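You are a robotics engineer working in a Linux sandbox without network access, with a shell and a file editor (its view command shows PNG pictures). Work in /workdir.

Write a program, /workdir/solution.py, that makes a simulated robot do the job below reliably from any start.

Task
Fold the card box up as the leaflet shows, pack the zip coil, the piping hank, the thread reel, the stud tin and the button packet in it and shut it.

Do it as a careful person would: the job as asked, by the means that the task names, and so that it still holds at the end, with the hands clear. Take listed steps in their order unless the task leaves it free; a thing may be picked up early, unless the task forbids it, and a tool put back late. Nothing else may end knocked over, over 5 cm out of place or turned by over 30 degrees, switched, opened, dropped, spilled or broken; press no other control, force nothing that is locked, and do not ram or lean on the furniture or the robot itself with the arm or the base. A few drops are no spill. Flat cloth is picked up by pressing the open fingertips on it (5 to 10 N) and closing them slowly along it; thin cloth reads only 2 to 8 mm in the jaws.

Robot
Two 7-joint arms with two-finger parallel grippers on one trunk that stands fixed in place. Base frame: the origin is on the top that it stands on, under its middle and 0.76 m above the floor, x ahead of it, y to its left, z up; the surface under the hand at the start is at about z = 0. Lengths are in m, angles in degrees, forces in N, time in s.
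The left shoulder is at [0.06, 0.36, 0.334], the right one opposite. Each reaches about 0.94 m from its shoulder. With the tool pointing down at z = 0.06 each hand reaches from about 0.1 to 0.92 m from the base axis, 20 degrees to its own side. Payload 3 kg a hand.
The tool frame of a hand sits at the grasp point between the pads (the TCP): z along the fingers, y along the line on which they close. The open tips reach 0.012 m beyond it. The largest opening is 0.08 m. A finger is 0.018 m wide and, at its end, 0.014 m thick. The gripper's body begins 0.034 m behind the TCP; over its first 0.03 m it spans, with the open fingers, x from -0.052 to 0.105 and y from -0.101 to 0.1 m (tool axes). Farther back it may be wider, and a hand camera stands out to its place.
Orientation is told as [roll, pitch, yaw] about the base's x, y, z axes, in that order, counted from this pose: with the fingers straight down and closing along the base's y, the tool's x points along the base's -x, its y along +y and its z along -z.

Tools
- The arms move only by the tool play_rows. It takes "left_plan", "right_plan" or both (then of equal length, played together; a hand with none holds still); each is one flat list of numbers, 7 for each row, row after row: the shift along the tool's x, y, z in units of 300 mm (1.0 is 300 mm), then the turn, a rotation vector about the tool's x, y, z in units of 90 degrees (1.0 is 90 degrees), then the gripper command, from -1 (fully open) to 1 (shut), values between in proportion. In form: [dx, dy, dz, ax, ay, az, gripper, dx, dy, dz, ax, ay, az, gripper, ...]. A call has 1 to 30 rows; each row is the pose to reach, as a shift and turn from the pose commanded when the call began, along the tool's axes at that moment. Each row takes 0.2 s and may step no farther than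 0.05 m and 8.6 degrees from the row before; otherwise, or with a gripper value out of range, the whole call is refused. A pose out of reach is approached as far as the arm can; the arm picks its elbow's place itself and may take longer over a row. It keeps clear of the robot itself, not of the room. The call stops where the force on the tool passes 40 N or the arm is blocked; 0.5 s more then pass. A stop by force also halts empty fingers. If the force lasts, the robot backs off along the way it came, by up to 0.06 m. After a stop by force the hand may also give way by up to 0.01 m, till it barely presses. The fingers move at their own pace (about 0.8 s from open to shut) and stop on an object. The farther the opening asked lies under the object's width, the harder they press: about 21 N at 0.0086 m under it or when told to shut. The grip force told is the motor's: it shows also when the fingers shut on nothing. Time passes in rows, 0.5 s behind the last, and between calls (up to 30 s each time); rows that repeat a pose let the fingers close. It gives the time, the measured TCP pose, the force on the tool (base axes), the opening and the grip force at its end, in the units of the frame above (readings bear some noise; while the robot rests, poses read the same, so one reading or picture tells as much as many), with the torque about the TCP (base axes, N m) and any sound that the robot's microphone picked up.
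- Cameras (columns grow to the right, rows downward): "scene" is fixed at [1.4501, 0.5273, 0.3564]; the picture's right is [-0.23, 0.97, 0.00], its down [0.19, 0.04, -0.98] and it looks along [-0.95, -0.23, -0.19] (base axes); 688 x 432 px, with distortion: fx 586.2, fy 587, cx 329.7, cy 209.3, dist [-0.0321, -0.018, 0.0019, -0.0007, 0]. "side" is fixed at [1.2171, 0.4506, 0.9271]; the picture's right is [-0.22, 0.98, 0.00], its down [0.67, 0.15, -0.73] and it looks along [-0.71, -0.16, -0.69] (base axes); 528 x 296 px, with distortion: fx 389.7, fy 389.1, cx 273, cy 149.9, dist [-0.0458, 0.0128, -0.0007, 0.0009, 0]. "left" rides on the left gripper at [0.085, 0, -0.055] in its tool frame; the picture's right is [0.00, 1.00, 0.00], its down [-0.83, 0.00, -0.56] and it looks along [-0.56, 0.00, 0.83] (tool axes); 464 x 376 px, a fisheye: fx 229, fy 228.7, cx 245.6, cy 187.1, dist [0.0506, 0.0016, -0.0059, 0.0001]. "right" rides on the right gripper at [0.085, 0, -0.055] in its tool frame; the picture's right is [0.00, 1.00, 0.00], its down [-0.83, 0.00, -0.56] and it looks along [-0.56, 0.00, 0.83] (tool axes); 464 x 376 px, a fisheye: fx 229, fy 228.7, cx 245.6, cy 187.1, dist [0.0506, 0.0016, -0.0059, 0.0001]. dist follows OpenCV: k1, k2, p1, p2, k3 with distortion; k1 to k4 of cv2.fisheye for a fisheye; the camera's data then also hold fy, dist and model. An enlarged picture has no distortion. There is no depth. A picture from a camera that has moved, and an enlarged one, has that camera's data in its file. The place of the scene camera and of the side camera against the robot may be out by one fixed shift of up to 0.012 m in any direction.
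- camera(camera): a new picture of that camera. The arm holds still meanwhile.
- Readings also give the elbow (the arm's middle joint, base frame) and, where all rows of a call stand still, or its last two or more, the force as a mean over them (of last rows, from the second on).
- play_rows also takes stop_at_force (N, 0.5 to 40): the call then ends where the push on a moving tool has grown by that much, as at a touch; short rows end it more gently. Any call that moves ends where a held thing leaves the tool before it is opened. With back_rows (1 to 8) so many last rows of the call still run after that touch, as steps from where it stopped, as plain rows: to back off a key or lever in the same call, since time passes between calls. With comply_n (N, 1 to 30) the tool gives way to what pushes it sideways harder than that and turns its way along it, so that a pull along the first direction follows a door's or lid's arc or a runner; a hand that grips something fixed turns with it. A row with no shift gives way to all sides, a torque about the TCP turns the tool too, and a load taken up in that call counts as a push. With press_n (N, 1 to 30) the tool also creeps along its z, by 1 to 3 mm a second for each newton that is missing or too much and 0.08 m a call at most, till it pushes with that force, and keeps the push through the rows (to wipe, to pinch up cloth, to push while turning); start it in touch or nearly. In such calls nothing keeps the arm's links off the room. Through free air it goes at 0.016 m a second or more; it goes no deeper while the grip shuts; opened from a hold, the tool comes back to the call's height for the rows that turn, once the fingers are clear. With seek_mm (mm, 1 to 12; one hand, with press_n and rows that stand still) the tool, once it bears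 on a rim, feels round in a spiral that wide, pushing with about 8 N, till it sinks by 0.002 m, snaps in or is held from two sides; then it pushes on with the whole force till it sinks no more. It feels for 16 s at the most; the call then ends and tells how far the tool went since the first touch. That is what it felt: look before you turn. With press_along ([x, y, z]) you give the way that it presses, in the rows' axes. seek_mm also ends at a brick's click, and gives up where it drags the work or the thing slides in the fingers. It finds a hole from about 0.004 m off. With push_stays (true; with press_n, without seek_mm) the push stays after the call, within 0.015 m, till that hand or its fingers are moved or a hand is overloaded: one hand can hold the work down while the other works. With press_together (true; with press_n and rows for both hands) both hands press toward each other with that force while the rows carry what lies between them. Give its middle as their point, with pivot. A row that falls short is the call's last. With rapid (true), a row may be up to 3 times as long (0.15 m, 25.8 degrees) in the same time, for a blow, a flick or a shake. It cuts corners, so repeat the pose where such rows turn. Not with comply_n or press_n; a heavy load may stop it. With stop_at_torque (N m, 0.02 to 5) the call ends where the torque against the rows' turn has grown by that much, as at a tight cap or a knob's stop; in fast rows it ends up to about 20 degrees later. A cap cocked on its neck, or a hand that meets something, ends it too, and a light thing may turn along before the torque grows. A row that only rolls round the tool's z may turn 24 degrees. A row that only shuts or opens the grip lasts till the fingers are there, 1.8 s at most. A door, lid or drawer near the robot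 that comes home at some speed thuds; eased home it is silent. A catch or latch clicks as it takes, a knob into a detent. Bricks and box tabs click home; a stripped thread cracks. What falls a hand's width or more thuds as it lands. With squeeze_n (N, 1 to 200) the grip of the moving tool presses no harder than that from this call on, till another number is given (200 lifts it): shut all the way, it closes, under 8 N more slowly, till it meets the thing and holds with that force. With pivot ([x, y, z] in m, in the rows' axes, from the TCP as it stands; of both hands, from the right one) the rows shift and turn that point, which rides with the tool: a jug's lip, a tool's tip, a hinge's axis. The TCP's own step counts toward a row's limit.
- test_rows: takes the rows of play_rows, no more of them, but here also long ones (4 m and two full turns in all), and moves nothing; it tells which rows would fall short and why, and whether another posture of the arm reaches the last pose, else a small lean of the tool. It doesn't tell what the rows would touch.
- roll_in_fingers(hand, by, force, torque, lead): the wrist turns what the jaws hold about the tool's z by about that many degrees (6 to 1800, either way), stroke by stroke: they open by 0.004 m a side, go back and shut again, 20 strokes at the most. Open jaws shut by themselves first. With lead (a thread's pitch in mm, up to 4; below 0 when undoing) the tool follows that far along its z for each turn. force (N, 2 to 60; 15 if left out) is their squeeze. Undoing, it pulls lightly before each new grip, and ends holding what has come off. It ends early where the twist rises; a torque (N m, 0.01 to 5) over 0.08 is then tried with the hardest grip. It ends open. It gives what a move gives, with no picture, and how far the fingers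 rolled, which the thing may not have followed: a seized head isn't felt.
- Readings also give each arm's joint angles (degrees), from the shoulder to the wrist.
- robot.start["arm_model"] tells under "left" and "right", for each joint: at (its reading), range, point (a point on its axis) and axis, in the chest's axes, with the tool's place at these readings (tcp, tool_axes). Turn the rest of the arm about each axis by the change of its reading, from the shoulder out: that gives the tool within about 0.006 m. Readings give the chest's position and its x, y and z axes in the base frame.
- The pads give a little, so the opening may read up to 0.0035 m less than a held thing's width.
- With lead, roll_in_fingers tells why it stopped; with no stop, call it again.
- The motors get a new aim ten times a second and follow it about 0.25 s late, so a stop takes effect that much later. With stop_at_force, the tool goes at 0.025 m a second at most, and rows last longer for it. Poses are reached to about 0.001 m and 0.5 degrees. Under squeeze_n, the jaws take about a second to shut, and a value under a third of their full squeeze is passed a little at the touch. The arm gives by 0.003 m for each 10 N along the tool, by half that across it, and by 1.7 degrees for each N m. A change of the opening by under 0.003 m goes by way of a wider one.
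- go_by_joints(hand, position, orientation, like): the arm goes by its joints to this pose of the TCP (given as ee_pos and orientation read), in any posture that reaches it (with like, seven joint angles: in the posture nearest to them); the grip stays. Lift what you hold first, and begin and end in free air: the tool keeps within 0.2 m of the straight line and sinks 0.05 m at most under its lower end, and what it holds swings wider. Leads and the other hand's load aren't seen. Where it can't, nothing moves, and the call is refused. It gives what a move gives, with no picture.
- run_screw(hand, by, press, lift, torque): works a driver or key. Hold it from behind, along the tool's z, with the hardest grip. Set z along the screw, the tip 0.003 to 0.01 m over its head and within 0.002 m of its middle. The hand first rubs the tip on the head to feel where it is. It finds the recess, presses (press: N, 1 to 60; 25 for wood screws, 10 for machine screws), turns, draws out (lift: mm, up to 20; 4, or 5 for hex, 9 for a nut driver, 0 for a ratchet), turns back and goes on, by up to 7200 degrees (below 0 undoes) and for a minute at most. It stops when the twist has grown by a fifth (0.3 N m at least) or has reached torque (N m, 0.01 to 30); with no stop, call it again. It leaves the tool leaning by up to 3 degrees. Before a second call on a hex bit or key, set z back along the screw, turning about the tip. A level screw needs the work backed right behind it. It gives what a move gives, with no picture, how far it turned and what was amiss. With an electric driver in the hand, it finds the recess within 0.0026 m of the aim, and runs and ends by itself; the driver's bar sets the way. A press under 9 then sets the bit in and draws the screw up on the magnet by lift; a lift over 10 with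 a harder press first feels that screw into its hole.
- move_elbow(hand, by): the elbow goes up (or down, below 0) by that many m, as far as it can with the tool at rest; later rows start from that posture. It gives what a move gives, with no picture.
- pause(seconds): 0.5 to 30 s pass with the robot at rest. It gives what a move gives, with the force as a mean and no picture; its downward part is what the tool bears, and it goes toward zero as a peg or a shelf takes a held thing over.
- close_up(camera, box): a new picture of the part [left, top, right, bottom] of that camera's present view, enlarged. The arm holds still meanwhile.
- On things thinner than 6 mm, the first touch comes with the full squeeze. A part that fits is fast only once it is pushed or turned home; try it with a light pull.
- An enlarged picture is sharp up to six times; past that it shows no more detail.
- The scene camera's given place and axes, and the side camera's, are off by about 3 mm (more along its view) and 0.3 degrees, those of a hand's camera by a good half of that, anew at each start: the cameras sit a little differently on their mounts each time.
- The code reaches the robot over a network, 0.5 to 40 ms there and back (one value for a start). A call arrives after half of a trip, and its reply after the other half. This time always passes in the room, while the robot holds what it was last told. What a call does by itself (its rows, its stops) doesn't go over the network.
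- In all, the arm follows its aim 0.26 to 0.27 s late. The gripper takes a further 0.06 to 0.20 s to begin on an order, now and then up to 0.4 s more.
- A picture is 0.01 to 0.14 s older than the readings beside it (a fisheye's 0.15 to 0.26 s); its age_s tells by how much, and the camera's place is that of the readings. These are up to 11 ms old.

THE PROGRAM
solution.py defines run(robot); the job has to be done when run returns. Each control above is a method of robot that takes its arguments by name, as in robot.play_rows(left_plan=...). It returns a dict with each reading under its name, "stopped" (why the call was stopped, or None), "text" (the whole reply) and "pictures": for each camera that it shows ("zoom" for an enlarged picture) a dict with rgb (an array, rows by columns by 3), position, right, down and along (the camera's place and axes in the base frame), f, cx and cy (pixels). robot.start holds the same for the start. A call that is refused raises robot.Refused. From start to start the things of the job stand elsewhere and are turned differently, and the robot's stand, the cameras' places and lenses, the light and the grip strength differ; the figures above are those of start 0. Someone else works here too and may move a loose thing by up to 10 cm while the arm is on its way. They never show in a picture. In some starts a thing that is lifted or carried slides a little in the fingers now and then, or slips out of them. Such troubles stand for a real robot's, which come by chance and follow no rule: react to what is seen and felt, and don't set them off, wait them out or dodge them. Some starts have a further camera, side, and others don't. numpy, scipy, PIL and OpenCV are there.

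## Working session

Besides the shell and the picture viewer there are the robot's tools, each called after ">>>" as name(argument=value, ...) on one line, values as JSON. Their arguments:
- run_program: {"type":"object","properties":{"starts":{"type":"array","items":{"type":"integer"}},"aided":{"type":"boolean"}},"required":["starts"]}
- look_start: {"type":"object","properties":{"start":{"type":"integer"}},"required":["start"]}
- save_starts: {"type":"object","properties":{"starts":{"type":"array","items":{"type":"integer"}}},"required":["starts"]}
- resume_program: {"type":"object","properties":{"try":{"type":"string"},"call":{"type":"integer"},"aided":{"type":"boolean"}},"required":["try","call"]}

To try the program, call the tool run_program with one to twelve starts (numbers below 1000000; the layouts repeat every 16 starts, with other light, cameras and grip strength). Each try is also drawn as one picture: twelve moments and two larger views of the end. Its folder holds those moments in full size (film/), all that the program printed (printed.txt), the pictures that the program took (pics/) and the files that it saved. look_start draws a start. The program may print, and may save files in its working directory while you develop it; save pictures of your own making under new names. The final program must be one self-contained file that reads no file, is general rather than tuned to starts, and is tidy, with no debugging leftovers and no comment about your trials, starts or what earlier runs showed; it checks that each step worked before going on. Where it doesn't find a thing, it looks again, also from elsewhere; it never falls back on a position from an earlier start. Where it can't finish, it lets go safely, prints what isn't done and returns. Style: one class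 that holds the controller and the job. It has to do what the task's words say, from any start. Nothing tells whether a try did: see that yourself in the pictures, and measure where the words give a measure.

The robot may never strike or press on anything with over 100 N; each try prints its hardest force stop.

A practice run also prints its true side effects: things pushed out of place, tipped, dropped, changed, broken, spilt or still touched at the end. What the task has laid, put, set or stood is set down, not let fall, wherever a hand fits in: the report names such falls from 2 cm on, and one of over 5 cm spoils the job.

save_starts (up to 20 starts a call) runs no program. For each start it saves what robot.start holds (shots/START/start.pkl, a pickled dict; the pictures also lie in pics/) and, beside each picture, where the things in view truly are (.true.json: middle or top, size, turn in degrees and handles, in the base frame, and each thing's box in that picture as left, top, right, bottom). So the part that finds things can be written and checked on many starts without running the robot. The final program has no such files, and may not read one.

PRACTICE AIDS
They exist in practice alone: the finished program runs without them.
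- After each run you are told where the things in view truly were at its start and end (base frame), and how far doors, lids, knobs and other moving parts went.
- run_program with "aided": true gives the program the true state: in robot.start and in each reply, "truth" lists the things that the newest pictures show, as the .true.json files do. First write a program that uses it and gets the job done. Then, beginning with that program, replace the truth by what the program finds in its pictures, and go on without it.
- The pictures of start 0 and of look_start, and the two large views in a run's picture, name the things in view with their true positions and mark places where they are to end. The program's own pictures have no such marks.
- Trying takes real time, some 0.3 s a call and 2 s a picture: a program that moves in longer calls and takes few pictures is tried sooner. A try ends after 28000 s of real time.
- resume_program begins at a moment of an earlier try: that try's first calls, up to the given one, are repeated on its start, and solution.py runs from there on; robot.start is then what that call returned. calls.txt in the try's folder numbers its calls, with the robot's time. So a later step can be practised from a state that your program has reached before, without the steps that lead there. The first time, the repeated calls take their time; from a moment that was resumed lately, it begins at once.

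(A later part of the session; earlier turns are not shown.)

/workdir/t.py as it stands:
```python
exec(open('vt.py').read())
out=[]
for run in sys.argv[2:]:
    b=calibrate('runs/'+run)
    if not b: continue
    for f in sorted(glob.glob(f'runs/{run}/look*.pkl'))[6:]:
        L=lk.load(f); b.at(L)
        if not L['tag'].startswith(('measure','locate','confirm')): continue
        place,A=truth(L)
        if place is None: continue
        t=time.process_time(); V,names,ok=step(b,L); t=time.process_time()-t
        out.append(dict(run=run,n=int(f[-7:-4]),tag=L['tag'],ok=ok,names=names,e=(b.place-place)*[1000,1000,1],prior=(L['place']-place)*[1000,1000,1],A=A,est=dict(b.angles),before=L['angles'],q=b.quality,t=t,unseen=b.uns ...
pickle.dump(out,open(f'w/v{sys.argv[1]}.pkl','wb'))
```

```bash
cd /workdir && ls && wc -l src/*.py aid.py e_main.py vt.py t.py t2.py fake.py && cat src/1_arm.py
```

```text
aid.py
cam.py
core.py
dry.py
dryall.sh
drysum.sh
drytail.sh
e.py
e_main.py
e_roll.py
e_tail.py
fail.pkl
fake.py
fake2.py
feas.py
gj.json
kin.py
last.sh
lay.py
lg.py
lib.py
lk.py
log.json
mk.sh
mkf.sh
mont.py
old
ops.py
out.txt
pics
plan.py
runs
scan.py
scan2.py
scan3.py
shots
solution.py
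src
start0
t.py
t2.py
t3.py
vd.py
vs.py
vt.py
w
   227 src/1_arm.py
   429 src/2_card.py
   251 src/3_sight.py
   516 src/4_motion.py
    62 src/5_look.py
   296 src/6_job.py
     2 src/9_run.py
    85 aid.py
    19 e_main.py
    57 vt.py
    13 t.py
    34 t2.py
    45 fake.py
  2036 total
"""Folds a card mailer box as its leaflet shows, packs five sewing notions in it and shuts it.

The box has its own frame: origin under the middle of its floor, X from the lid towards the front wall, Y towards the
right side, Z up. Its place on the table is (x, y, yaw). Every fold is described in that frame as a list of options
for the hand that works and for the hand that holds the card down. The controller looks for a place at which both arms
can carry out one pair of options, slides the box there, folds, and checks the result in its pictures.
"""
import contextlib
import functools
import itertools
import re

import cv2
import numpy as np
from scipy import linalg, sparse
from scipy.sparse.csgraph import dijkstra
from scipy.spatial.transform import Rotation

X, Y, Z = np.eye(3)
HANDS = ("left", "right")
OTHER = {"left": "right", "right": "left"}
DOWN = np.diag([-1.0, 1.0, -1.0])


# ---------------------------------------------------------------------------------------------------------- geometry

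def turn(axis, degrees):
    x, y, z = axis
    k = np.array([[0, -z, y], [z, 0, -x], [-y, x, 0]]) / (x * x + y * y + z * z) ** 0.5
    a = np.radians(degrees)
    return np.eye(3) + np.sin(a) * k + (1 - np.cos(a)) * k @ k


def cross(a, b):
    return a[..., [1, 2, 0]] * b[..., [2, 0, 1]] - a[..., [2, 0, 1]] * b[..., [1, 2, 0]]


def dot(a, b):
    return np.einsum("...i,...i", a, b)


def norm(a):
    return np.sqrt(dot(a, a))


def unit(a):
    return a / norm(a)[..., None]


def block_distance(points, block):
    """Signed distance of points from a block (rotation, shift, low corner, high corner)."""
    rotation, shift, low, high = block
    x, y, z = np.abs(rotation.T @ (points - shift).reshape(-1, 3).T - (low + high)[:, None] / 2) - (high - low)[:, None] / 2
    outside = np.sqrt(np.maximum(x, 0) ** 2 + np.maximum(y, 0) ** 2 + np.maximum(z, 0) ** 2)
    return (outside + np.minimum(np.maximum(np.maximum(x, y), z), 0)).reshape(points.shape[:-1])


def sphere_gap(a, a_radii, b, b_radii):
    """Least distance between two sets of spheres, less what the robot itself keeps between its parts."""
    square = (a * a).sum(-1)[..., :, None] + (b * b).sum(-1)[..., None, :] - 2 * a @ np.swapaxes(b, -1, -2)
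    return (np.sqrt(np.maximum(square, 0)) - a_radii[:, None] - b_radii).min((-1, -2)) - 0.022


def place_frame(place):
    return turn(Z, place[2]), np.array([place[0], place[1], 0.0])


def place_span(a, b):
    """How far apart two places are, a turn counted by the way that the walls make."""
    d = np.abs(np.asarray(a) - b)
    return np.hypot(d[..., 0], d[..., 1]) + 0.002 * d[..., 2]


def place_line(a, b, step):
    return a + (b - a) * np.linspace(0, 1, int(place_span(a, b) / step) + 2)[:, None]


# -------------------------------------------------------------------------------------------------------------- arms

LINK_A = (0, 0, 0, 0.0825, -0.0825, 0, 0.088)
LINK_D = (0.333, 0, 0.316, 0, 0.384, 0, 0)
LINK_TWIST = np.radians([0, -90, 90, 90, -90, 90, 90])
TOOL = np.array([[-1, 0, 0, 0], [0, -1, 0, 0], [0, 0, 1, 0.207], [0, 0, 0, 1]])
FOOT = {"left": np.array([0.06, 0.36, 0.001]), "right": np.array([0.06, -0.36, 0.001])}
SIGNS = {"left": np.array([-1, 1, -1, -1, -1, -1, -1]), "right": np.array([1, 1, 1, -1, 1, -1, 1])}
OFFSETS = np.array([0, 0, 0, 0, 0, 180, 0])
LIMITS = {hand: np.radians([[-164, -99, -164, -174, -164, 1, low], [164, 99, 164, -6, 164, 213, low + 328]])
          for hand, low in (("left", -119), ("right", -209))}
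PARKED = {"left": np.radians([(35, -25, 0, -135, 0, 110, 30), (75, -20, 0, -125, 0, 105, 60), (0, -15, 0, -105, 0, 90, 0)]),
          "right": np.radians([(30, -25, 0, -115, 0, 90, 0), (45, -20, 0, -95, 0, 75, 0), (0, -30, 0, -115, 0, 85, 0)])}

# Spheres that cover the right arm (link, x, y, z, radius); link 7 is the hand. The left arm is its mirror image.
SPHERES = np.array(
    [(0, 0, -.08, 0, .055), (0, 0, -.03, 0, .06), (0, 0, 0, -.12, .06), (0, 0, 0, -.17, .06),
     (1, 0, 0, .03, .055), (1, 0, 0, .08, .055), (1, 0, -.06, .03, .055), (1, 0, -.12, 0, .055), (1, 0, -.17, 0, .055),
     (2, 0, 0, -.06, .05), (2, 0, 0, -.1, .06), (2, .08, .06, 0, .052), (2, .08, .02, 0, .052),
     (3, 0, 0, .02, .052), (3, 0, 0, .06, .052), (3, -.08, .095, 0, .055), (3, -.08, .06, 0, .052),
     (4, 0, .03, 0, .05), (4, 0, .082, 0, .05), (4, 0, 0, -.22, .052), (4, 0, .052, -.18, .04), (4, 0, .08, -.14, .032),
     (4, 0, .087, -.1, .032), (4, 0, .093, -.055, .034),
     (5, 0, 0, .009, .05), (5, .088, .035, 0, .045), (5, .088, 0, 0, .045), (5, .088, -.03, 0, .045),
     (7, 0, 0, -.127, .045), (7, .085, 0, -.06, .024), (7, .055, 0, -.085, .022), (7, -.034, 0, -.055, .021)]
    + [(7, 0, y, z, .028) for y in (-.078, -.04, 0, .04, .078) for z in (-.055, -.08)])
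LINK = SPHERES[:, 0].astype(int)
RADII = SPHERES[:, 4].astype(np.float32)
SHOULDER, ARM, WRIST, PALM = LINK <= 1, LINK >= 2, LINK >= 4, LINK == 7
MIRROR = np.where(((LINK % 2 == 0) | PALM)[:, None], [1, -1, 1], [1, 1, -1])
SPHERE_MAP = {hand: np.einsum("nk,nj->kjn", np.eye(8)[LINK], np.c_[SPHERES[:, 1:4] * mirror, np.ones(len(LINK))])
              .reshape(32, -1).astype(np.float32) for hand, mirror in (("left", MIRROR), ("right", 1))}


def joint_frames(hand, joints):
    """The frames of the seven links and of the tool, for any stack of postures."""
    joints = np.asarray(joints)
    links = np.zeros(joints.shape + (4, 4))
    c, s, ca, sa = np.cos(joints), np.sin(joints), np.cos(LINK_TWIST), np.sin(LINK_TWIST)
    links[..., 0, 0], links[..., 0, 1], links[..., 0, 3], links[..., 3, 3] = c, -s, LINK_A, 1
    links[..., 1, 0], links[..., 1, 1], links[..., 1, 2], links[..., 1, 3] = s * ca, c * ca, -sa, -sa * LINK_D
    links[..., 2, 0], links[..., 2, 1], links[..., 2, 2], links[..., 2, 3] = s * sa, c * sa, ca, ca * LINK_D
    links[..., 0, :3, 3] += FOOT[hand]
    frames = list(itertools.accumulate(np.moveaxis(links, -3, 0), np.matmul))
    return np.stack(frames + [frames[-1] @ TOOL], -3)


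def arm_spheres(hand, joints):
    rows = np.swapaxes(joint_frames(hand, joints)[..., :3, :], -2, -3).astype(np.float32)
    return np.swapaxes((rows.reshape(-1, 32) @ SPHERE_MAP[hand]).reshape(*rows.shape[:-2], -1), -1, -2)


def tip_spheres(points, rotations, width):
    """Spheres of 0.014 m radius round the fingers."""
    local = np.array([(0, side * (width / 2 + out), z) for side in (1, -1) for out, z in ((0.006, 0.0), (0.013, -0.02))])
    return points[..., None, :] + local @ np.swapaxes(rotations, -1, -2)


def solve_arm(hand, points, rotations, step):
    """Postures that reach the poses, for angles of the last joint `step` degrees apart, with the index of their pose."""
    low, high = LIMITS[hand]
    grid, inwards = np.arange(low[6], high[6], np.radians(step)), FOOT[hand] + 0.333 * Z - points + 0.207 * rotations[..., 2]
    in_plane = np.arctan2(-dot(rotations[..., 1], inwards), dot(rotations[..., 0], inwards))
    index, q7 = np.repeat(np.arange(len(points)), len(grid)), (grid + (in_plane[:, None] - low[6]) % np.radians(step)).ravel()
    x7, y7, z7 = -rotations[index, :, 0], -rotations[index, :, 1], rotations[index, :, 2]
    c7, s7 = np.cos(q7)[:, None], np.sin(q7)[:, None]
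    x6, y6, z6 = c7 * x7 - s7 * y7, -z7, s7 * x7 + c7 * y7
    to_shoulder = FOOT[hand] + 0.333 * Z - (points[index] - 0.207 * z7 - 0.088 * x6)
    reach, upper, lower = norm(to_shoulder), np.hypot(0.316, 0.0825), np.hypot(0.384, 0.0825)
    found = []
    with np.errstate(invalid="ignore"):
        q4 = (np.arccos((upper ** 2 + lower ** 2 - reach ** 2) / (2 * upper * lower))
              + np.arctan2(0.316, 0.0825) + np.arctan2(0.384, 0.0825) - 2 * np.pi)
        lean = np.arctan2(0.0825, 0.384) + np.arccos((reach ** 2 + lower ** 2 - upper ** 2) / (2 * reach * lower))
        along, across = dot(to_shoulder, x6), dot(to_shoulder, y6)
        spread = np.arccos(-reach * np.cos(lean) / np.hypot(along, across))
        c4, s4 = np.cos(q4)[:, None], np.sin(q4)[:, None]
        for wrist in (1, -1):
            q6 = (np.arctan2(along, across) + wrist * spread + 0.5) % (2 * np.pi) - 0.5
            c6, s6 = np.cos(q6)[:, None], np.sin(q6)[:, None]
            z5, x5 = s6 * x6 + c6 * y6, c6 * x6 - s6 * y6
            x4 = unit(to_shoulder - dot(to_shoulder, z5)[:, None] * z5)
            q5 = np.arctan2(-dot(x5, cross(x4, z5)), dot(x5, x4))
            x3, z3 = c4 * x4 - s4 * z5, s4 * x4 + c4 * z5
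            for shoulder in (1, -1):
                q1 = np.arctan2(shoulder * z3[:, 1], shoulder * z3[:, 0])
                z2 = np.stack([-np.sin(q1), np.cos(q1), 0 * q1], 1)
                q3 = np.arctan2(dot(x3, z2), dot(x3, cross(z2, z3)))
                found.append(np.stack([q1, shoulder * np.arccos(z3[:, 2]), q3, q4, q5, q6, q7], 1))
    joints = np.vstack(found)
    good = ((joints > low) & (joints < high)).all(1) & (np.abs(joints[:, [0, 2, 4]]) < [2.0, 1.35, 2.2]).all(1)
    return joints[good], np.tile(index, 4)[good]


def follow(hand, joints, points, rotations):
    """Where rows take the postures on their way to the poses, and by how much they miss."""
    for _ in range(4):
        frames = joint_frames(hand, joints)
        axes, tool = frames[:, :7, :3, 2], frames[:, 7]
        jacobian = np.concatenate([cross(axes, tool[:, None, :3, 3] - frames[:, :7, :3, 3]), axes], 2)
        error = np.c_[points - tool[:, :3, 3], cross(np.swapaxes(tool[:, :3, :3], 1, 2), np.swapaxes(rotations, 1, 2)).sum(1) / 2]
        square = np.swapaxes(jacobian, 1, 2) @ jacobian + 1e-4 * np.eye(6)
        joints = joints + (jacobian @ np.linalg.solve(square, error[..., None]))[..., 0]
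    return joints, np.abs(error).max(1)


# -------------------------------------------------------------------------------------------------------------- hand

TIP = 0.0123
PAD = 0.0145
BODY = np.array(
    [(side * x, y, z) for y in np.linspace(-0.1, 0.1, 21) for side in (1, -1)
     for x, z in ((.006, -.0345), (.019, -.0345), (.023, -.046), (.026, -.06), (.027, -.08), (.028, -.105))]
    + [(0, y, z) for y in (-0.101, 0.101) for z in (-.046, -.06, -.08, -.1)]
    + [(x, y, z) for y in (-0.016, 0, 0.016) for x, z in ((-.052, -.045), (-.04, -.045), (-.052, -.06), (-.052, -.081), (.075, -.063),
                                                          (.096, -.049), (.11, -.069), (.06, -.077), (.04, -.087))])


def finger_points(width, step=0.0115):
    """Points on the two fingers at an opening, in the tool's frame."""
    points = []
    for z in np.arange(TIP, -0.0346, -step):
        outer = PAD + np.clip((-0.0055 - z) * 0.55, 0, 0.0105)
        inner, half = (0.0, 0.009) if z > -0.0056 else (outer - 0.011, 0.01)
        points += [(x, y, z) for x in (-half, half) for y in np.linspace(inner, outer, 4)] + [(0, outer, z)]
    points = np.array(points) + Y * width / 2
    return np.vstack([points, points * [1, -1, 1]])


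SHUT_FINGERS = finger_points(0, 0.0015)


def lowest_point(points):
    """The middle of the lowest of the points."""
    bottom = points[:, 2].min()
    return np.r_[points[points[:, 2] < bottom + 0.001, :2].mean(0), bottom]


def pointing_down(closing):
    return np.stack([cross(closing, -Z), closing, -Z], 1)


def leanings(yaws, pitches, rolls=(0,)):
    return [(turn(Z, yaw) @ DOWN @ turn(X, roll) @ turn(Y, pitch), abs(pitch) + abs(roll))
            for yaw in yaws for pitch in pitches for roll in rolls]


def above(point, height=0.115):
    return np.r_[point[:2], max(height, point[2] + 0.03)]
```

```bash
cd /workdir && cat src/2_card.py src/3_sight.py
```

```text
# -------------------------------------------------------------------------------------------------------------- card

def rectangle(x0, x1, y0, y1):
    return [(x0, y0), (x1, y0), (x1, y1), (x0, y1)]


def blank():
    """The panels of the flat blank, in mm: parent, a point of the crease, the way out from it, outline."""
    panels = {"floor": (None, (0, 0), (1, 0), rectangle(-86.5, 86.5, -101.5, 101.5)),
              "front wall": ("floor", (86.5, 0), (1, 0), rectangle(86.5, 139.5, -102.7, 102.7)),
              "wall top": ("front wall", (139.5, 0), (1, 0), rectangle(139.5, 146.5, -98, 98)),
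              "inner wall": ("wall top", (146.5, 0), (1, 0), rectangle(146.5, 197, -96.3, 96.3)),
              "back wall": ("floor", (-86.5, 0), (-1, 0), rectangle(-139.5, -86.5, -102, 102)),
              "lid": ("back wall", (-139.5, 0), (-1, 0), rectangle(-302.5, -139.5, -97.3, 97.3)),
              "tuck": ("lid", (-302.5, 0), (-1, 0), [(-302.5, -92), (-302.5, 92), (-348, 81.5), (-348, -81.5)])}
    for side, s in (("left", -1), ("right", 1)):
        panels[f"{side} side"] = ("floor", (0, 101.5 * s), (0, s), rectangle(-83.5, 83.5, 101.5 * s, 154 * s))
        outline = [(-146, 97.3), (-296, 97.3), (-279, 141.7), (-194, 141.7), (-169, 127.5), (-152, 112.5)]
        panels[f"{side} wing"] = ("lid", (-238, 97.3 * s), (0, s), [(x, y * s) for x, y in outline])
        for end, e in (("front", 1), ("back", -1)):
            outline = [(83.5, 105), (142.5, 105), (142.5, 142.2), (123.5, 152.2), (83.5, 152.2)]
            panels[f"{side} {end} ear"] = (f"{side} side", (83.5 * e, 128.7 * s), (e, 0), [(x * e, y * s) for x, y in outline])
    return {name: (parent, np.r_[point, 1.5] / 1000, np.r_[way, 0.0], np.array(outline) / 1000)
            for name, (parent, point, way, outline) in panels.items()}


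PANELS = blank()
SIDES = ("left side", "right side")
CARD = 0.003
WALL = 0.053
BOUNDS = {name: (np.r_[outline.min(0), 0], np.r_[outline.max(0), CARD]) for name, (*_, outline) in PANELS.items()}
# The front wall is raised by the edge of a panel farther out: the second crease and that panel.
CHAINS = {"front wall": ("wall top", "inner wall")}
SLOT_X, SLOT_SPAN = 0.0808, 0.074
EARS = ("left front ear", "right front ear", "left back ear", "right back ear")
# The folds in their order: how far the hand takes each, how the card then comes to rest, and the least that will do.
# The tuck is left springy, since it is its pressure on the inner wall that keeps the lid shut.
FOLDS = ([(name, 176, {name: 88}, 72) for name in SIDES] + [(name, 150, {name: 76}, 60) for name in EARS[:2]]
         + [(name, 125, {name: 90}, 83) for name in EARS[2:]]
         + [("front wall", 115, {"front wall": 44, "wall top": 13, "inner wall": 0}, 30),
            ("inner wall", 180, {"wall top": 82, "inner wall": 98, **dict.fromkeys(("front wall", *SIDES, *EARS[:2]), 90)}, 80),
            ("tuck", 118, {"tuck": 60}, 50), ("left wing", 182, {"left wing": 90}, 85), ("right wing", 182, {"right wing": 90}, 85),
            ("back wall", 74, {"back wall": 24}, 18)])
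OVERFOLD, SPRUNG, LEAST = ({fold[0]: fold[i] for fold in FOLDS} for i in (1, 2, 3))
# How back wall and lid may stand after they have been worked on.
LID_GUESSES = [(25, 0), (45, 20), (52, 46), (84, 63)]


def panel_frames(angles):
    """Rotation and shift of every panel in the box's frame."""
    frames = {}
    for name, (parent, point, way, _) in PANELS.items():
        if parent is None:
            frames[name] = np.eye(3), np.zeros(3)
        else:
            fold, (rotation, shift) = turn((way[1], -way[0], 0), angles.get(name, 0)), frames[parent]
            frames[name] = rotation @ fold, shift + rotation @ (point - fold @ point)
    return frames


def raised_blocks(angles):
    return {name: (rotation, shift, *BOUNDS[name]) for name, (rotation, shift) in panel_frames(angles).items()
            if rotation[2, 2] < 0.995}


def crease(name, angles):
    """A point of a panel's crease, the crease's axis, and the way out and the normal that the panel has unfolded."""
    parent, point, way, _ = PANELS[name]
    rotation, shift = panel_frames(angles)[parent]
    return shift + rotation @ point, rotation @ cross(way, Z), rotation @ way, rotation @ Z


def reach_of(name):
    """How far the edge by which a panel is raised lies from its crease."""
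    _, point, way, _ = PANELS[name]
    return ((PANELS[CHAINS.get(name, (name,))[-1]][3] - point[:2]) @ way[:2]).max()


def card_rim(angles):
    """Points along the edges of all panels."""
    points = []
    for name, (rotation, shift) in panel_frames(angles).items():
        outline = np.c_[PANELS[name][3], np.full(len(PANELS[name][3]), CARD / 2)]
        for a, b in zip(outline, np.roll(outline, -1, 0)):
            points.append(shift + np.linspace(a, b, int(norm(b - a) / 0.028) + 1, endpoint=False) @ rotation.T)
    return np.vstack(points)


def hand_room(points, rotation, width, blocks, touched=()):
    """Clearance of the hand from the table and from raised panels; the fingers may meet those in `touched`."""
    cloud = np.vstack([BODY, finger_points(width)]) @ rotation.T
    body = np.arange(len(cloud)) < len(BODY)
    room = points[..., 2] + cloud[body, 2].min() - 0.004
    for name, (frame, shift, low, high) in blocks.items():
        top = shift[2] + np.maximum(frame[2] * low, frame[2] * high).sum()
        near = (cloud[:, 2] + points[..., 2].min() < top + 0.012) & (body | (name not in touched))
        if near.any():
            room = np.minimum(room, block_distance(points[..., None, :] + cloud[near], (frame, shift, low, high)).min(-1))
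    return room


def first_touch(cloud, way, name, angles):
    """How far the points go along a way till they meet a panel (NaN if they pass it)."""
    (rotation, shift), (low, high) = panel_frames(angles)[name], BOUNDS[name]
    local, way = (cloud - shift) @ rotation, way @ rotation
    way = np.where(np.abs(way) < 1e-9, 1e-9, way)
    a, b = (low - local) / way, (high - local) / way
    enter, leave = np.minimum(a, b).max(1), np.maximum(a, b).min(1)
    return enter[enter <= leave].min() if (enter <= leave).any() else np.nan


# ------------------------------------------------------------------------------------------------ how folds are made

def option(poses, merit, **details):
    """One way for a hand to do a step: it comes down on the first of the poses, passes through the others and rises."""
    first, last = ([(above(point), rotation)] for point, rotation in (poses[0], poses[-1]))
    return dict(poses=first + poses + last * (len(poses) > 1), merit=merit, **details)


def bundle(options, width=0.0):
    return dict(options=options, width=width, merit=np.array([o["merit"] for o in options]),
                points=np.array([[p for p, _ in o["poses"]] for o in options]),
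                rotations=np.array([[r for _, r in o["poses"]] for o in options]))


def hold_options(spots, states, yaws=range(0, 360, 45)):
    """Shut fingers pressing the card on the table at one of the spots (x, y, merit), clear of the card in all states.

    A side that stands loose may be leaned outwards a little.
    """
    blocks = [raised_blocks({**state, **{side: 70 for side in SIDES if 70 < state[side] == states[0][side] and states[0]["front wall"] < 80}})
              for state in states]
    options = []
    for rotation, lean in leanings(yaws, (-35, -20, 0, 20, 35), (0, -14, 14) if "tuck" in blocks[0] else (0,)):
        points = np.array([(x, y, CARD) for x, y, _ in spots]) - lowest_point(SHUT_FINGERS @ rotation.T)
        rooms = np.min([hand_room(points, rotation, 0, b) for b in blocks], 0)
        merits = np.minimum(hand_room(points, rotation, 0, raised_blocks(states[0])) - 0.002, 0) + np.minimum(rooms, 0.01) - 0.0002 * lean
        options += [option([(point, rotation)], spot[2] + merit) for point, room, merit, spot in zip(points, rooms, merits, spots) if room > 0.004]
    return bundle(options)


def clamp_options(states, spots):
    """Jaws that pinch a side wall at one of the spots (x, y, merit) and lean out of the way of the lid."""
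    options, blocks = [], [raised_blocks(state) for state in states]
    for (x, y, merit), flip, lean in itertools.product(spots, (1, -1), (0, 15, 30, 42, 54)):
        pose = np.array([x, y, 0.043]), turn(Y, lean) @ pointing_down(flip * Y)
        room = min(hand_room(pose[0] + np.outer((-0.005, 0, 0.005), Y), pose[1], 0.01, b, (SIDES[y > 0],)).min() for b in blocks)
        if room > 0.003:
            options.append(option([pose], merit + min(room, 0.01), pinch=True))
    return bundle(options, 0.03)


def flap_state(angles, name, angle):
    if name in CHAINS:
        return {**angles, CHAINS[name][1]: 0, name: min(angle, 90), CHAINS[name][0]: max(angle - 90, 0)}
    return {**angles, name: angle}


def edge_height(name, angle):
    a = np.radians(angle)
    return CARD / 2 + reach_of(name) * np.sin(a) - CARD / 2 * np.cos(a)


def flap_pose(angles, name, style, angle):
    """The pose of the shut hand when it has pushed a flap up by its edge, and then over, to that angle."""
    point, axis, out, _ = crease(name, angles)
    lean = style["lean"] * np.interp(angle, [45, 110], [0, 1])
    rotation, along = turn(axis, -lean) @ style["upright"], style["along"]
    cloud = SHUT_FINGERS @ rotation.T
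    sole = cloud[SHUT_FINGERS[:, 2] > TIP - 0.0001]
    lead = lowest_point(sole[sole @ out < (sole @ out).min() + 0.001])
    foot, length, a = (point + axis * along) * [1, 1, 0], reach_of(name), np.radians(angle)
    state, panel = flap_state(angles, name, angle), CHAINS.get(name, (name,))[-1]
    if name in CHAINS and angle > 90:
        radial, normal = Z * np.sin(a) + out * np.cos(a), out * np.sin(a) - Z * np.cos(a)
        return foot + Z * (WALL + CARD / 2) + radial * (length - WALL - 0.014) + normal * 0.002 - lead, rotation
    deepest = 0.016 if name in CHAINS else 0.009
    bite = np.interp(angle, [33, 55], [min(edge_height(name, angles[name]) - 0.0005, deepest), deepest])
    height = min(edge_height(name, min(angle, 90)) - bite, length - 0.0125)
    lever = length - np.interp(angle, [135, 165], [0.011, 0.011 if name in SIDES else 0.018 + 0.0008 * lean])
    pressed = CARD / 2 + lever * np.sin(a)
    if angle > 90:
        height = min(height, pressed)
    if angle <= 120:
        start = foot + out * (length + 0.05) + Z * height - lead
        return start - out * first_touch(start + cloud - Z * 0.0005, -out, panel, state), rotation
    start = foot + out * lever * np.cos(a) * min(1, height / pressed) + Z * 0.1 - lead
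    return start - Z * first_touch(start + cloud, -Z, panel, state), rotation


def flap_job(angles, name):
    """Raising a flat flap: one pair of bundles for each point of its edge, the holder in line with it."""
    (point, axis, out, _), goal = crease(name, angles), OVERFOLD[name]
    alongs, backs, asides = {"side": ((-0.055, 0, 0.055), (0.1, 0.135, 0.168), (0,)),
                             "wall": ((-0.055, 0, 0.055), (0.125, 0.145, 0.16), (-0.02, 0, 0.02)),
                             "tuck": ((-0.05, 0, 0.05), (0.125, 0.145), (-0.035, 0, 0.035)),
                             "wing": ((0,), (0.1, 0.13, 0.16), (-0.015, 0, 0.015))}[name.split()[-1]]
    keys = (45, 90, (90 + goal) / 2)[:2 + (name in CHAINS)]
    keys = [angles[name]] + [key for key in keys if key > angles[name] + 5] + [goal]
    states = [flap_state(angles, name, key) for key in keys]
    blocks = [raised_blocks(state) for state in states]
    touched = [other for other in PANELS if name in (other, PANELS[other][0])] + list(CHAINS.get(name, ())) + ["tuck"]
    rotations = [(turn(out, lean) @ pointing_down(flip * axis), -0.0002 * abs(lean))
                 for flip in (1, -1) for lean in (-15, -8, 0, 8, 15)]
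    if name not in CHAINS:
        rotations += [(turn(out, lean) @ pointing_down(flip * out), -0.0002 * abs(lean) - 0.008)
                      for flip in (1, -1) for lean in (-40, -30, -15, 0, 15, 30, 40)]
    pairs = []
    for along in alongs:
        options = []
        for (upright, merit), lean in itertools.product(rotations, (0, 15, 32) if name in CHAINS else (0,) if name in SIDES else (0, 15)):
            style = dict(upright=upright, along=along, lean=lean)
            poses = [flap_pose(angles, name, style, key) for key in keys]
            poses[0] = poses[0][0] + out * 0.006, poses[0][1]
            if np.isfinite([p for p, _ in poses]).all():
                room = min(hand_room(*pose, 0, b, touched) for pose, b in zip(poses, blocks))
                if room > 0.002:
                    options.append(option(poses + poses[-3:-2], merit + min(room, 0.01), style=style))
        held = [(*(point + axis * (along + aside) - out * back)[:2], -0.2 * abs(aside) - 0.05 * back) for back in backs for aside in asides]
        pairs.append((bundle(options), hold_options(held, states)))
    return dict(pairs=pairs, states=states + [flap_state(angles, name, angle) for angle in (20, 70) if angle > angles[name]],
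                yaws=(50, 999) if PANELS[name][0] == "lid" else (-999, 999))


def ear_state(angles, name, angle, side_angle=85):
    return {**angles, name: angle, PANELS[name][0]: side_angle}


def ear_pose(angles, name, style, angle, side_angle=85):
    """The pose of the hand that pinches an ear by its top edge and so also holds its side nearly upright."""
    side, point, way, _ = PANELS[name]
    (rotation, shift), up = panel_frames(ear_state(angles, name, angle, side_angle))[name], PANELS[side][2]
    axes = np.stack([cross(style["flip"] * Z, -up), style["flip"] * Z, -up], 1) @ turn(Y, style["lean"])
    return shift + rotation @ (point + 0.044 * way + 0.017 * up), rotation @ axes


def crimp_pose(name, style, ahead, inward):
    """The pose of jaws that straddle a side wall, so far ahead of a back ear's crease and so far inside the wall."""
    side, point, *_ = PANELS[name]
    return np.array([point[0] + ahead, 0, 0.042]) + PANELS[side][2] * (0.1015 - inward), ear_pose({}, name, style, 0, 90)[1]


def ear_job(angles, name):
    keys = np.linspace(min(angles[name], 80), OVERFOLD[name], 5)
    states = [ear_state(angles, name, key) for key in keys]
    blocks = [raised_blocks(state) for state in states]
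    options = []
    for flip, lean in itertools.product((1, -1), (-14, 0, 14)):
        style = dict(flip=flip, lean=lean)
        poses = [ear_pose(angles, name, style, key) for key in keys]
        if name in EARS[2:]:
            poses += [poses[2], crimp_pose(name, style, -0.04, 0.015), crimp_pose(name, style, 0.033, 0)]
        if min(hand_room(*pose, CARD, b, (name, PANELS[name][0])) for pose, b in zip(poses, blocks + blocks[2:])) > 0.002:
            options.append(option(poses + poses[-2 if name in EARS[2:] else -3:][:1], -0.0005 * abs(lean), style=style))
    hinge = crease(name, angles)[0][:2]
    flat = [x for x, panel in ((-0.22, "lid"), (-0.17, "lid"), (-0.115, "back wall"), (-0.05, "floor"), (0, "floor"), (0.05, "floor"),
                               (0.115, "front wall"), (0.17, "inner wall")) if panel not in blocks[0]]
< truncated lines 258-440 >
... -1)


def mounted(view, error):
    """The view with its camera shifted and turned a little in its own axes."""
    axes = np.stack([view["right"], view["down"], view["along"]], 1)
    return dict(view, origin=view["position"] + axes @ error[:3], axes=axes @ Rotation.from_rotvec(error[3:]).as_matrix())


def project(view, points):
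    x, y, z = np.moveaxis((points - view["origin"]) @ view["axes"], -1, 0)
    radius = np.hypot(x, y) + 1e-9
    angle = np.minimum(np.arctan2(radius, z), 1.45)
    scale = (angle * np.polyval([*view["dist"][::-1], 1], angle ** 2) if view.get("model") == "fisheye" else np.tan(angle)) / radius
    return np.stack([view["cx"] + view["f"] * scale * x, view["cy"] + view.get("fy", view["f"]) * scale * y], -1) - 0.5


def sample(view, pixels):
    """The three colours and the free range at the pixels."""
    count = pixels.size // 2
    grid = np.resize(pixels.astype(np.float32), (count // 512 + 1, 512, 2))
    return cv2.remap(view["maps"], grid, None, cv2.INTER_LINEAR).reshape(-1, 4)[:count].reshape(*pixels.shape[:-1], 4)


def free_range(view, centres, radii):
    """For each pixel, how far the camera sees before one of the spheres is in the way."""
    rows, columns = np.indices(view["rgb"].shape[:2])
    lit = np.hypot(columns - view["cx"], rows - view["cy"]) < 1.12 * view["f"]
    depth, distance = np.where(lit, 3, 0).astype(np.float32), norm(centres - view["origin"])
    rays, sines = unit(centres - view["origin"]), np.minimum(radii / distance, 1)
    across, around = unit(cross(rays, view["axes"][:, 0] + 0.01)), np.linspace(0, 2 * np.pi, 14, endpoint=False)[:, None, None]
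    cones = rays * np.sqrt(1 - sines ** 2)[:, None] + sines[:, None] * (np.cos(around) * across + np.sin(around) * cross(rays, across))
    outlines, ahead = project(view, view["origin"] + cones).astype(np.int32), cones @ view["axes"][:, 2]
    for i in np.argsort(radii - distance):
        if sines[i] < 0.9 and ahead[:, i].max() > 0.3 and ahead[:, i].min() > -0.7:
            cv2.fillPoly(depth, [outlines[:, i].copy()], float(distance[i] - radii[i]))
    return depth * lit


def cardness(values):
    """How much colours, counted from that of the flat card, look like card."""
    return np.clip(1.1 + values[..., 1] / 0.22, 0, 1) * np.clip(2 - np.abs(values[..., 2] - 0.3 * values[..., 1]) / 0.25, 0, 1)


def search(score, centre, spread, count=600, rounds=7):
    """The parameters within centre ± spread that score best, and their score; each round samples round the best so far."""
    random, spread = np.random.default_rng(0), np.array(spread, float)
    tried = np.vstack([centre, centre + spread * random.uniform(-1, 1, (count, len(spread)))])
    scores, step = score(tried), spread * 2 / count ** (1 / np.count_nonzero(spread))
    for k in range(rounds):
        best = np.argsort(-scores)[:max(24 >> k, 3)]
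        fresh = tried[random.choice(best, 240 >> min(k, 1))] + step * 0.6 ** k * random.normal(0, 0.6, (240 >> min(k, 1), len(spread)))
        tried, scores = np.vstack([tried[best], fresh]), np.r_[scores[best], score(fresh)]
    return tried[scores.argmax()], scores.max()


def placed(points, places):
    """The points (n, 3) at each of the places (x, y, yaw)."""
    yaw = np.radians(places[:, 2:3])
    c, s = np.cos(yaw), np.sin(yaw)
    x, y, z = points.T
    return np.stack([places[:, :1] + c * x - s * y, places[:, 1:2] + s * x + c * y, z + 0 * c], -1)


# A state of the card is its place followed by the angles of all panels but the floor, so panel i turns by entry i + 2.
ORDER = list(PANELS)


def lineage(name):
    return [] if name is None else [name] + lineage(PANELS[name][0])


def panel_borders():
    """For each panel the lines of its outline, as outward normal and offset."""
    borders = np.zeros((len(ORDER), 6, 3)) - Z
    for i, (*_, outline) in enumerate(PANELS.values()):
        normals = unit(np.roll(outline, -1, 0) - outline) @ [[0, -1], [1, 0]]
        normals *= np.sign(dot(normals, outline - outline.mean(0)))[:, None]
        borders[i, :len(outline)] = np.c_[normals, -dot(normals, outline)]
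    return borders


def panel_edges():
    """Points along the cut edges and creases: their panel, whether they are cut, and point, tangent, way out and normal."""
    found = []
    for i, (parent, _, _, outline) in enumerate(PANELS.values()):
        for a, b, border in zip(outline, np.roll(outline, -1, 0), BORDERS[i]):
            count = max(round(norm(b - a) / 0.01), 1)
            for point in a + (b - a) * (np.arange(count)[:, None] + 0.5) / count:
                beyond = [ORDER[j] for j in np.flatnonzero((BORDERS @ np.r_[point + 0.001 * border[:2], 1] < 0).all(1))]
                if not beyond or parent in beyond:
                    found.append((i, not beyond, np.c_[np.r_[point, CARD / 2], np.r_[unit(b - a), 0], np.r_[border[:2], 0], Z]))
    return [np.array(column) for column in zip(*found)]


BORDERS = panel_borders()
EDGE_PANEL, EDGE_CUT, EDGE_FRAME = panel_edges()
TURNS_WITH = np.array([[other in lineage(name) for other in ORDER] for name in ORDER])
CREASES = np.array([(point, cross(way, Z)) if parent else (0 * Z, Z) for parent, point, way, _ in PANELS.values()])


def card_poses(states):
    """Rotations and shifts of all panels in the base frame, for a stack of states."""
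    folds = Rotation.from_rotvec((np.radians(states[:, 2:, None]) * CREASES[:, 1]).reshape(-1, 3)).as_matrix().reshape(len(states), -1, 3, 3)
    rotations, shifts = folds.copy(), CREASES[:, 0] - dot(folds, CREASES[:, None, 0])
    shifts[:, 0, :2] = states[:, :2]
    for i, name in enumerate(ORDER[1:], 1):
        parent = ORDER.index(PANELS[name][0])
        rotations[:, i], shifts[:, i] = rotations[:, parent] @ folds[:, i], shifts[:, parent] + dot(rotations[:, parent], shifts[:, i, None])
    return rotations, shifts


def card_range(origin, rays, rotations, shifts):
    """How far rays (states, n, 3) go till they meet the card."""
    start = (origin - shifts)[:, :, None] @ rotations
    ways = rays[:, None].astype(np.float32) @ rotations.astype(np.float32)
    reach = (CARD / 2 - start[..., 2]).astype(np.float32) / (ways[..., 2] + 1e-9)
    inside = BORDERS[..., :2].astype(np.float32) @ np.swapaxes(start[..., :2].astype(np.float32) + reach[..., None] * ways[..., :2], -1, -2)
    return np.where((inside < -BORDERS[..., 2:]).all(2) & (reach > 0), reach, 9).min(1)


def edge_evidence(view, poses, chosen, offsets):
    """How well a picture bears out the chosen edges, moved sideways by the offsets (m), for each of the poses.

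    Against the room the card shows as a step in colour, against other card as one in lightness; a cut edge that faces
    the camera is a dark line. Gives for the points in view: their state and edge, the evidence, the point, the way sideways.
    """
    (rotations, shifts), panel = poses, EDGE_PANEL[chosen]
    points, along, outward, face = np.moveaxis(rotations[:, panel] @ EDGE_FRAME[chosen], -1, 0)
    points = points + shifts[:, panel]
    distance, rays = norm(points - view["origin"]), unit(points - view["origin"])
    side = cross(along, rays)
    length, side = norm(side), unit(side) * np.sign(dot(side, outward) + 1e-9)[..., None]
    before, beyond = np.split(card_range(view["origin"], np.hstack([rays, unit(rays + side * 0.0035 / distance[..., None])]), *poses), 2, 1)
    cut, pixels = np.broadcast_to(EDGE_CUT[chosen], distance.shape), project(view, points)
    shown = ((before > distance - 0.001) & (length > 0.25) & (sample(view, pixels)[..., 3] > distance)
             & (beyond > distance + np.where(cut, -0.02, 0.015)))
    state, edge = np.nonzero(shown)
    points, along, outward, face, side, rays, distance, length, beyond, cut, pixels = (
        a[shown] for a in (points, along, outward, face, side, rays, distance, length, beyond, cut, pixels))
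    half, blur = np.where(cut, np.abs(dot(face, side)), 0.65) * CARD / 2, np.maximum(1.6 * distance / view["f"], 0.001)
    dark = cut & (dot(outward, rays) < 0) & (half > 0.25 * blur)
    taps = np.stack([np.where(dark, -half, half) - blur, 0 * half, half + blur], 1)[:, :, None] + offsets
    sideways, lengthways = ((project(view, points + 0.001 * way) - pixels) * 1000 for way in (side, along))
    pixels = pixels[:, None, None] + taps[..., None] * sideways[:, None, None]
    strips = np.stack([sample(view, pixels + k * lengthways[:, None, None]) for k in (-0.0025, 0, 0.0025)])
    (inner, middle, outer), ripple = np.moveaxis(strips.mean(0), 1, 0), np.moveaxis(strips[..., 0].std(0), 1, 0)
    broad, free = (dot(side, outward) > 0.12)[:, None], (beyond > 2)[:, None]
    inside, outside, contrast = cardness(inner), cardness(outer), np.abs(inner - outer)[..., 0]
    flutes = np.maximum(ripple[1] - np.maximum(ripple[0], ripple[2]), 0)
    line = np.clip((np.minimum(inner[..., 0], outer[..., 0]) + 0.15 * contrast + 1.5 * flutes - middle[..., 0]) / 0.3, 0, 1)
    step = np.where(free & broad, np.maximum(inside - outside, 0) - 0.3 * outside ** 2,
                    np.maximum(np.abs(inside - outside) * ~broad, np.maximum(inside, outside) * np.minimum(2 * contrast, 0.5)))
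    evidence = np.where(dark[:, None], line + 0.7 * step * (1 - line), step * broad)
    evidence = np.where(broad, evidence * inside - 0.6 * (1 - inside) ** 2, evidence)
    evidence *= length[:, None] * (np.minimum(inner[..., 3], outer[..., 3]) > distance[:, None])
    return state, chosen[edge], evidence, points, side


def scan_panel(views, state, name, doubt):
    """The angle at which a panel shows best, helped by those that it carries; it may well be off by `doubt`."""
    i, step = ORDER.index(name), 1.25 if name in ("lid", "front wall", "back wall") else 2.5
    low, high = (-70, 150) if name in EARS else (-25, 91) if name == "lid" else (0, 120)
    angles = np.r_[state[i + 2], np.arange(max(low, state[i + 2] - 5 * doubt), min(high, state[i + 2] + 5 * doubt), step)]
    states, sums = np.tile(state, (len(angles), 1)), np.zeros((len(angles), 2))
    states[:, i + 2] = angles
    own, carried = np.flatnonzero(EDGE_PANEL == i), np.flatnonzero(TURNS_WITH[EDGE_PANEL, i] & (EDGE_PANEL != i) & EDGE_CUT)
    poses, chosen = card_poses(states), np.r_[own, carried[::1 + len(carried) // 40]]
    for view in views:
        index, edge, evidence, _, _ = edge_evidence(view, poses, chosen, np.array([-0.0016, -0.0008, 0, 0.0008, 0.0016]))
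        np.add.at(sums, (index, 1 * (EDGE_PANEL[edge] != i)), (evidence - [0.2, 0.13, 0.1, 0.13, 0.2]).max(1) * evidence.any(1))
    return angles[(sums[:, 0] + np.maximum(sums[:, 1], 0.3 * sums[:, 1]) - 1.5 * np.log1p(((angles - state[i + 2]) / doubt) ** 2)).argmax()]


def fit_card(views, state, doubts, mounts, play, windows, without=False):
    """Moves the card's state and the cameras' mounting errors till the edges lie on those in the pictures.

    `doubts` and the covariance `play` tell how far these may be off, `windows` how far away an edge is sought in each round.
    Gives both, their covariance, how many points of the edges are in view and how many of them are borne out.
    """
    size, prior, firmness = len(state), np.r_[state, mounts.ravel()], np.linalg.inv(linalg.block_diag(np.diag(doubts ** 2), play))
    chosen, now = np.flatnonzero(~(TURNS_WITH & without).any(1)[EDGE_PANEL]), prior.copy()
    for window in windows:
        rotations, shifts = poses = card_poses(now[None, :size])
        pivots, axes = shifts[0] + dot(rotations[0], CREASES[:, None, 0]), dot(rotations[0], CREASES[:, None, 1])
        offsets = np.linspace(-2.2, 2.2, 2 * int(2.2 * window / 0.0007) + 1) * window
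        rows, misses, weights, support = [], [], [], np.zeros(2)
        for view in views:
            at = size + 6 * CAMERAS.index(view["camera"])
            view = mounted(view, now[at:at + 6])
            _, edge, evidence, points, side = edge_evidence(view, poses, chosen, offsets)
            share = np.maximum(evidence, 0) ** 2 * np.exp(-(offsets / window) ** 2 / 2)
            share = np.maximum(share - 0.3 * share.max(1, keepdims=True), 0) + 1e-9
            miss = share @ offsets / share.sum(1)
            scatter = share @ offsets ** 2 / share.sum(1) - miss ** 2
            row, rays = np.zeros((len(edge), len(now))), points - view["origin"]
            row[:, :2], row[:, at:at + 3], row[:, at + 3:at + 6] = side[:, :2], -side @ view["axes"], cross(side, rays) @ view["axes"]
            row[:, 2:size] = np.radians(dot(cross(axes, points[:, None] - pivots), side[:, None])) * TURNS_WITH[EDGE_PANEL[edge]]
            rows, misses = rows + [row], misses + [miss]
            weights.append(0.3 * np.maximum(evidence.max(1), 0) ** 2 / (scatter + 0.0005 ** 2 + (0.6 * norm(rays) / view["f"]) ** 2))
            support += evidence.any(1).sum(), evidence[:, np.abs(offsets) < window].max(1).sum()
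        rows, misses, weights, step = np.vstack(rows), np.concatenate(misses), np.concatenate(weights), np.zeros(len(now))
        for scale in (1.5, 0.8, 0.5):
            weighted = rows.T * weights / (1 + ((misses - rows @ step) / (scale * window)) ** 2)
            covariance = np.linalg.inv(weighted @ rows + firmness)
            step = covariance @ (weighted @ misses + firmness @ (prior - now))
        now += step
    return now[:size], now[size:].reshape(-1, 6), covariance, support


def match_card(views, state, doubts, mounts, play):
    """Fits the panels whose angles are known, seeks the others one by one, and fits them all."""
    state = fit_card(views, state, np.minimum(doubts, 3), mounts, play, (0.007, 0.004, 0.002), doubts[2:] > 10)[0]
    for i, name in enumerate(ORDER[1:], 3):
        if doubts[i] > 1:
            state[i] = scan_panel(views, state, name, doubts[i])
    return fit_card(views, state, np.minimum(doubts, 12), mounts, play, (0.003, 0.002, 0.0012, 0.0012))


def overlap(views, points, places):
    """How well the points of a card at each of the places fall on card in the pictures."""
    points, score = placed(points, places), 0
    for view in views:
        values = sample(view, project(view, points))
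        score += np.where(values[..., 3] > norm(points - view["origin"]), cardness(values) - 0.75, 0).mean(1)
    return score


def card_surface(angles):
    """Points on the panels, most of them a little inside their edges."""
    rotations, shifts = card_poses(np.array([[0, 0, 0] + [angles[name] for name in ORDER[1:]]]))
    inside = EDGE_FRAME[::3, :, 0] - EDGE_FRAME[::3, :, 2] * np.resize([0.004, 0.004, 0.014], len(EDGE_FRAME[::3]))[:, None]
    return shifts[0, EDGE_PANEL[::3]] + dot(rotations[0, EDGE_PANEL[::3]], inside[:, None])


def outline_points(corners, step):
    corners = np.array(corners, float)
    return np.vstack([np.linspace(a, b, int(norm(b - a) / step) + 1, endpoint=False) for a, b in zip(corners, np.roll(corners, -1, 0))])


TRAY_RIM = outline_points([(x, y, 0.012) for x, y in rectangle(-0.078, 0.078, -0.133, 0.133)], 0.011)
```

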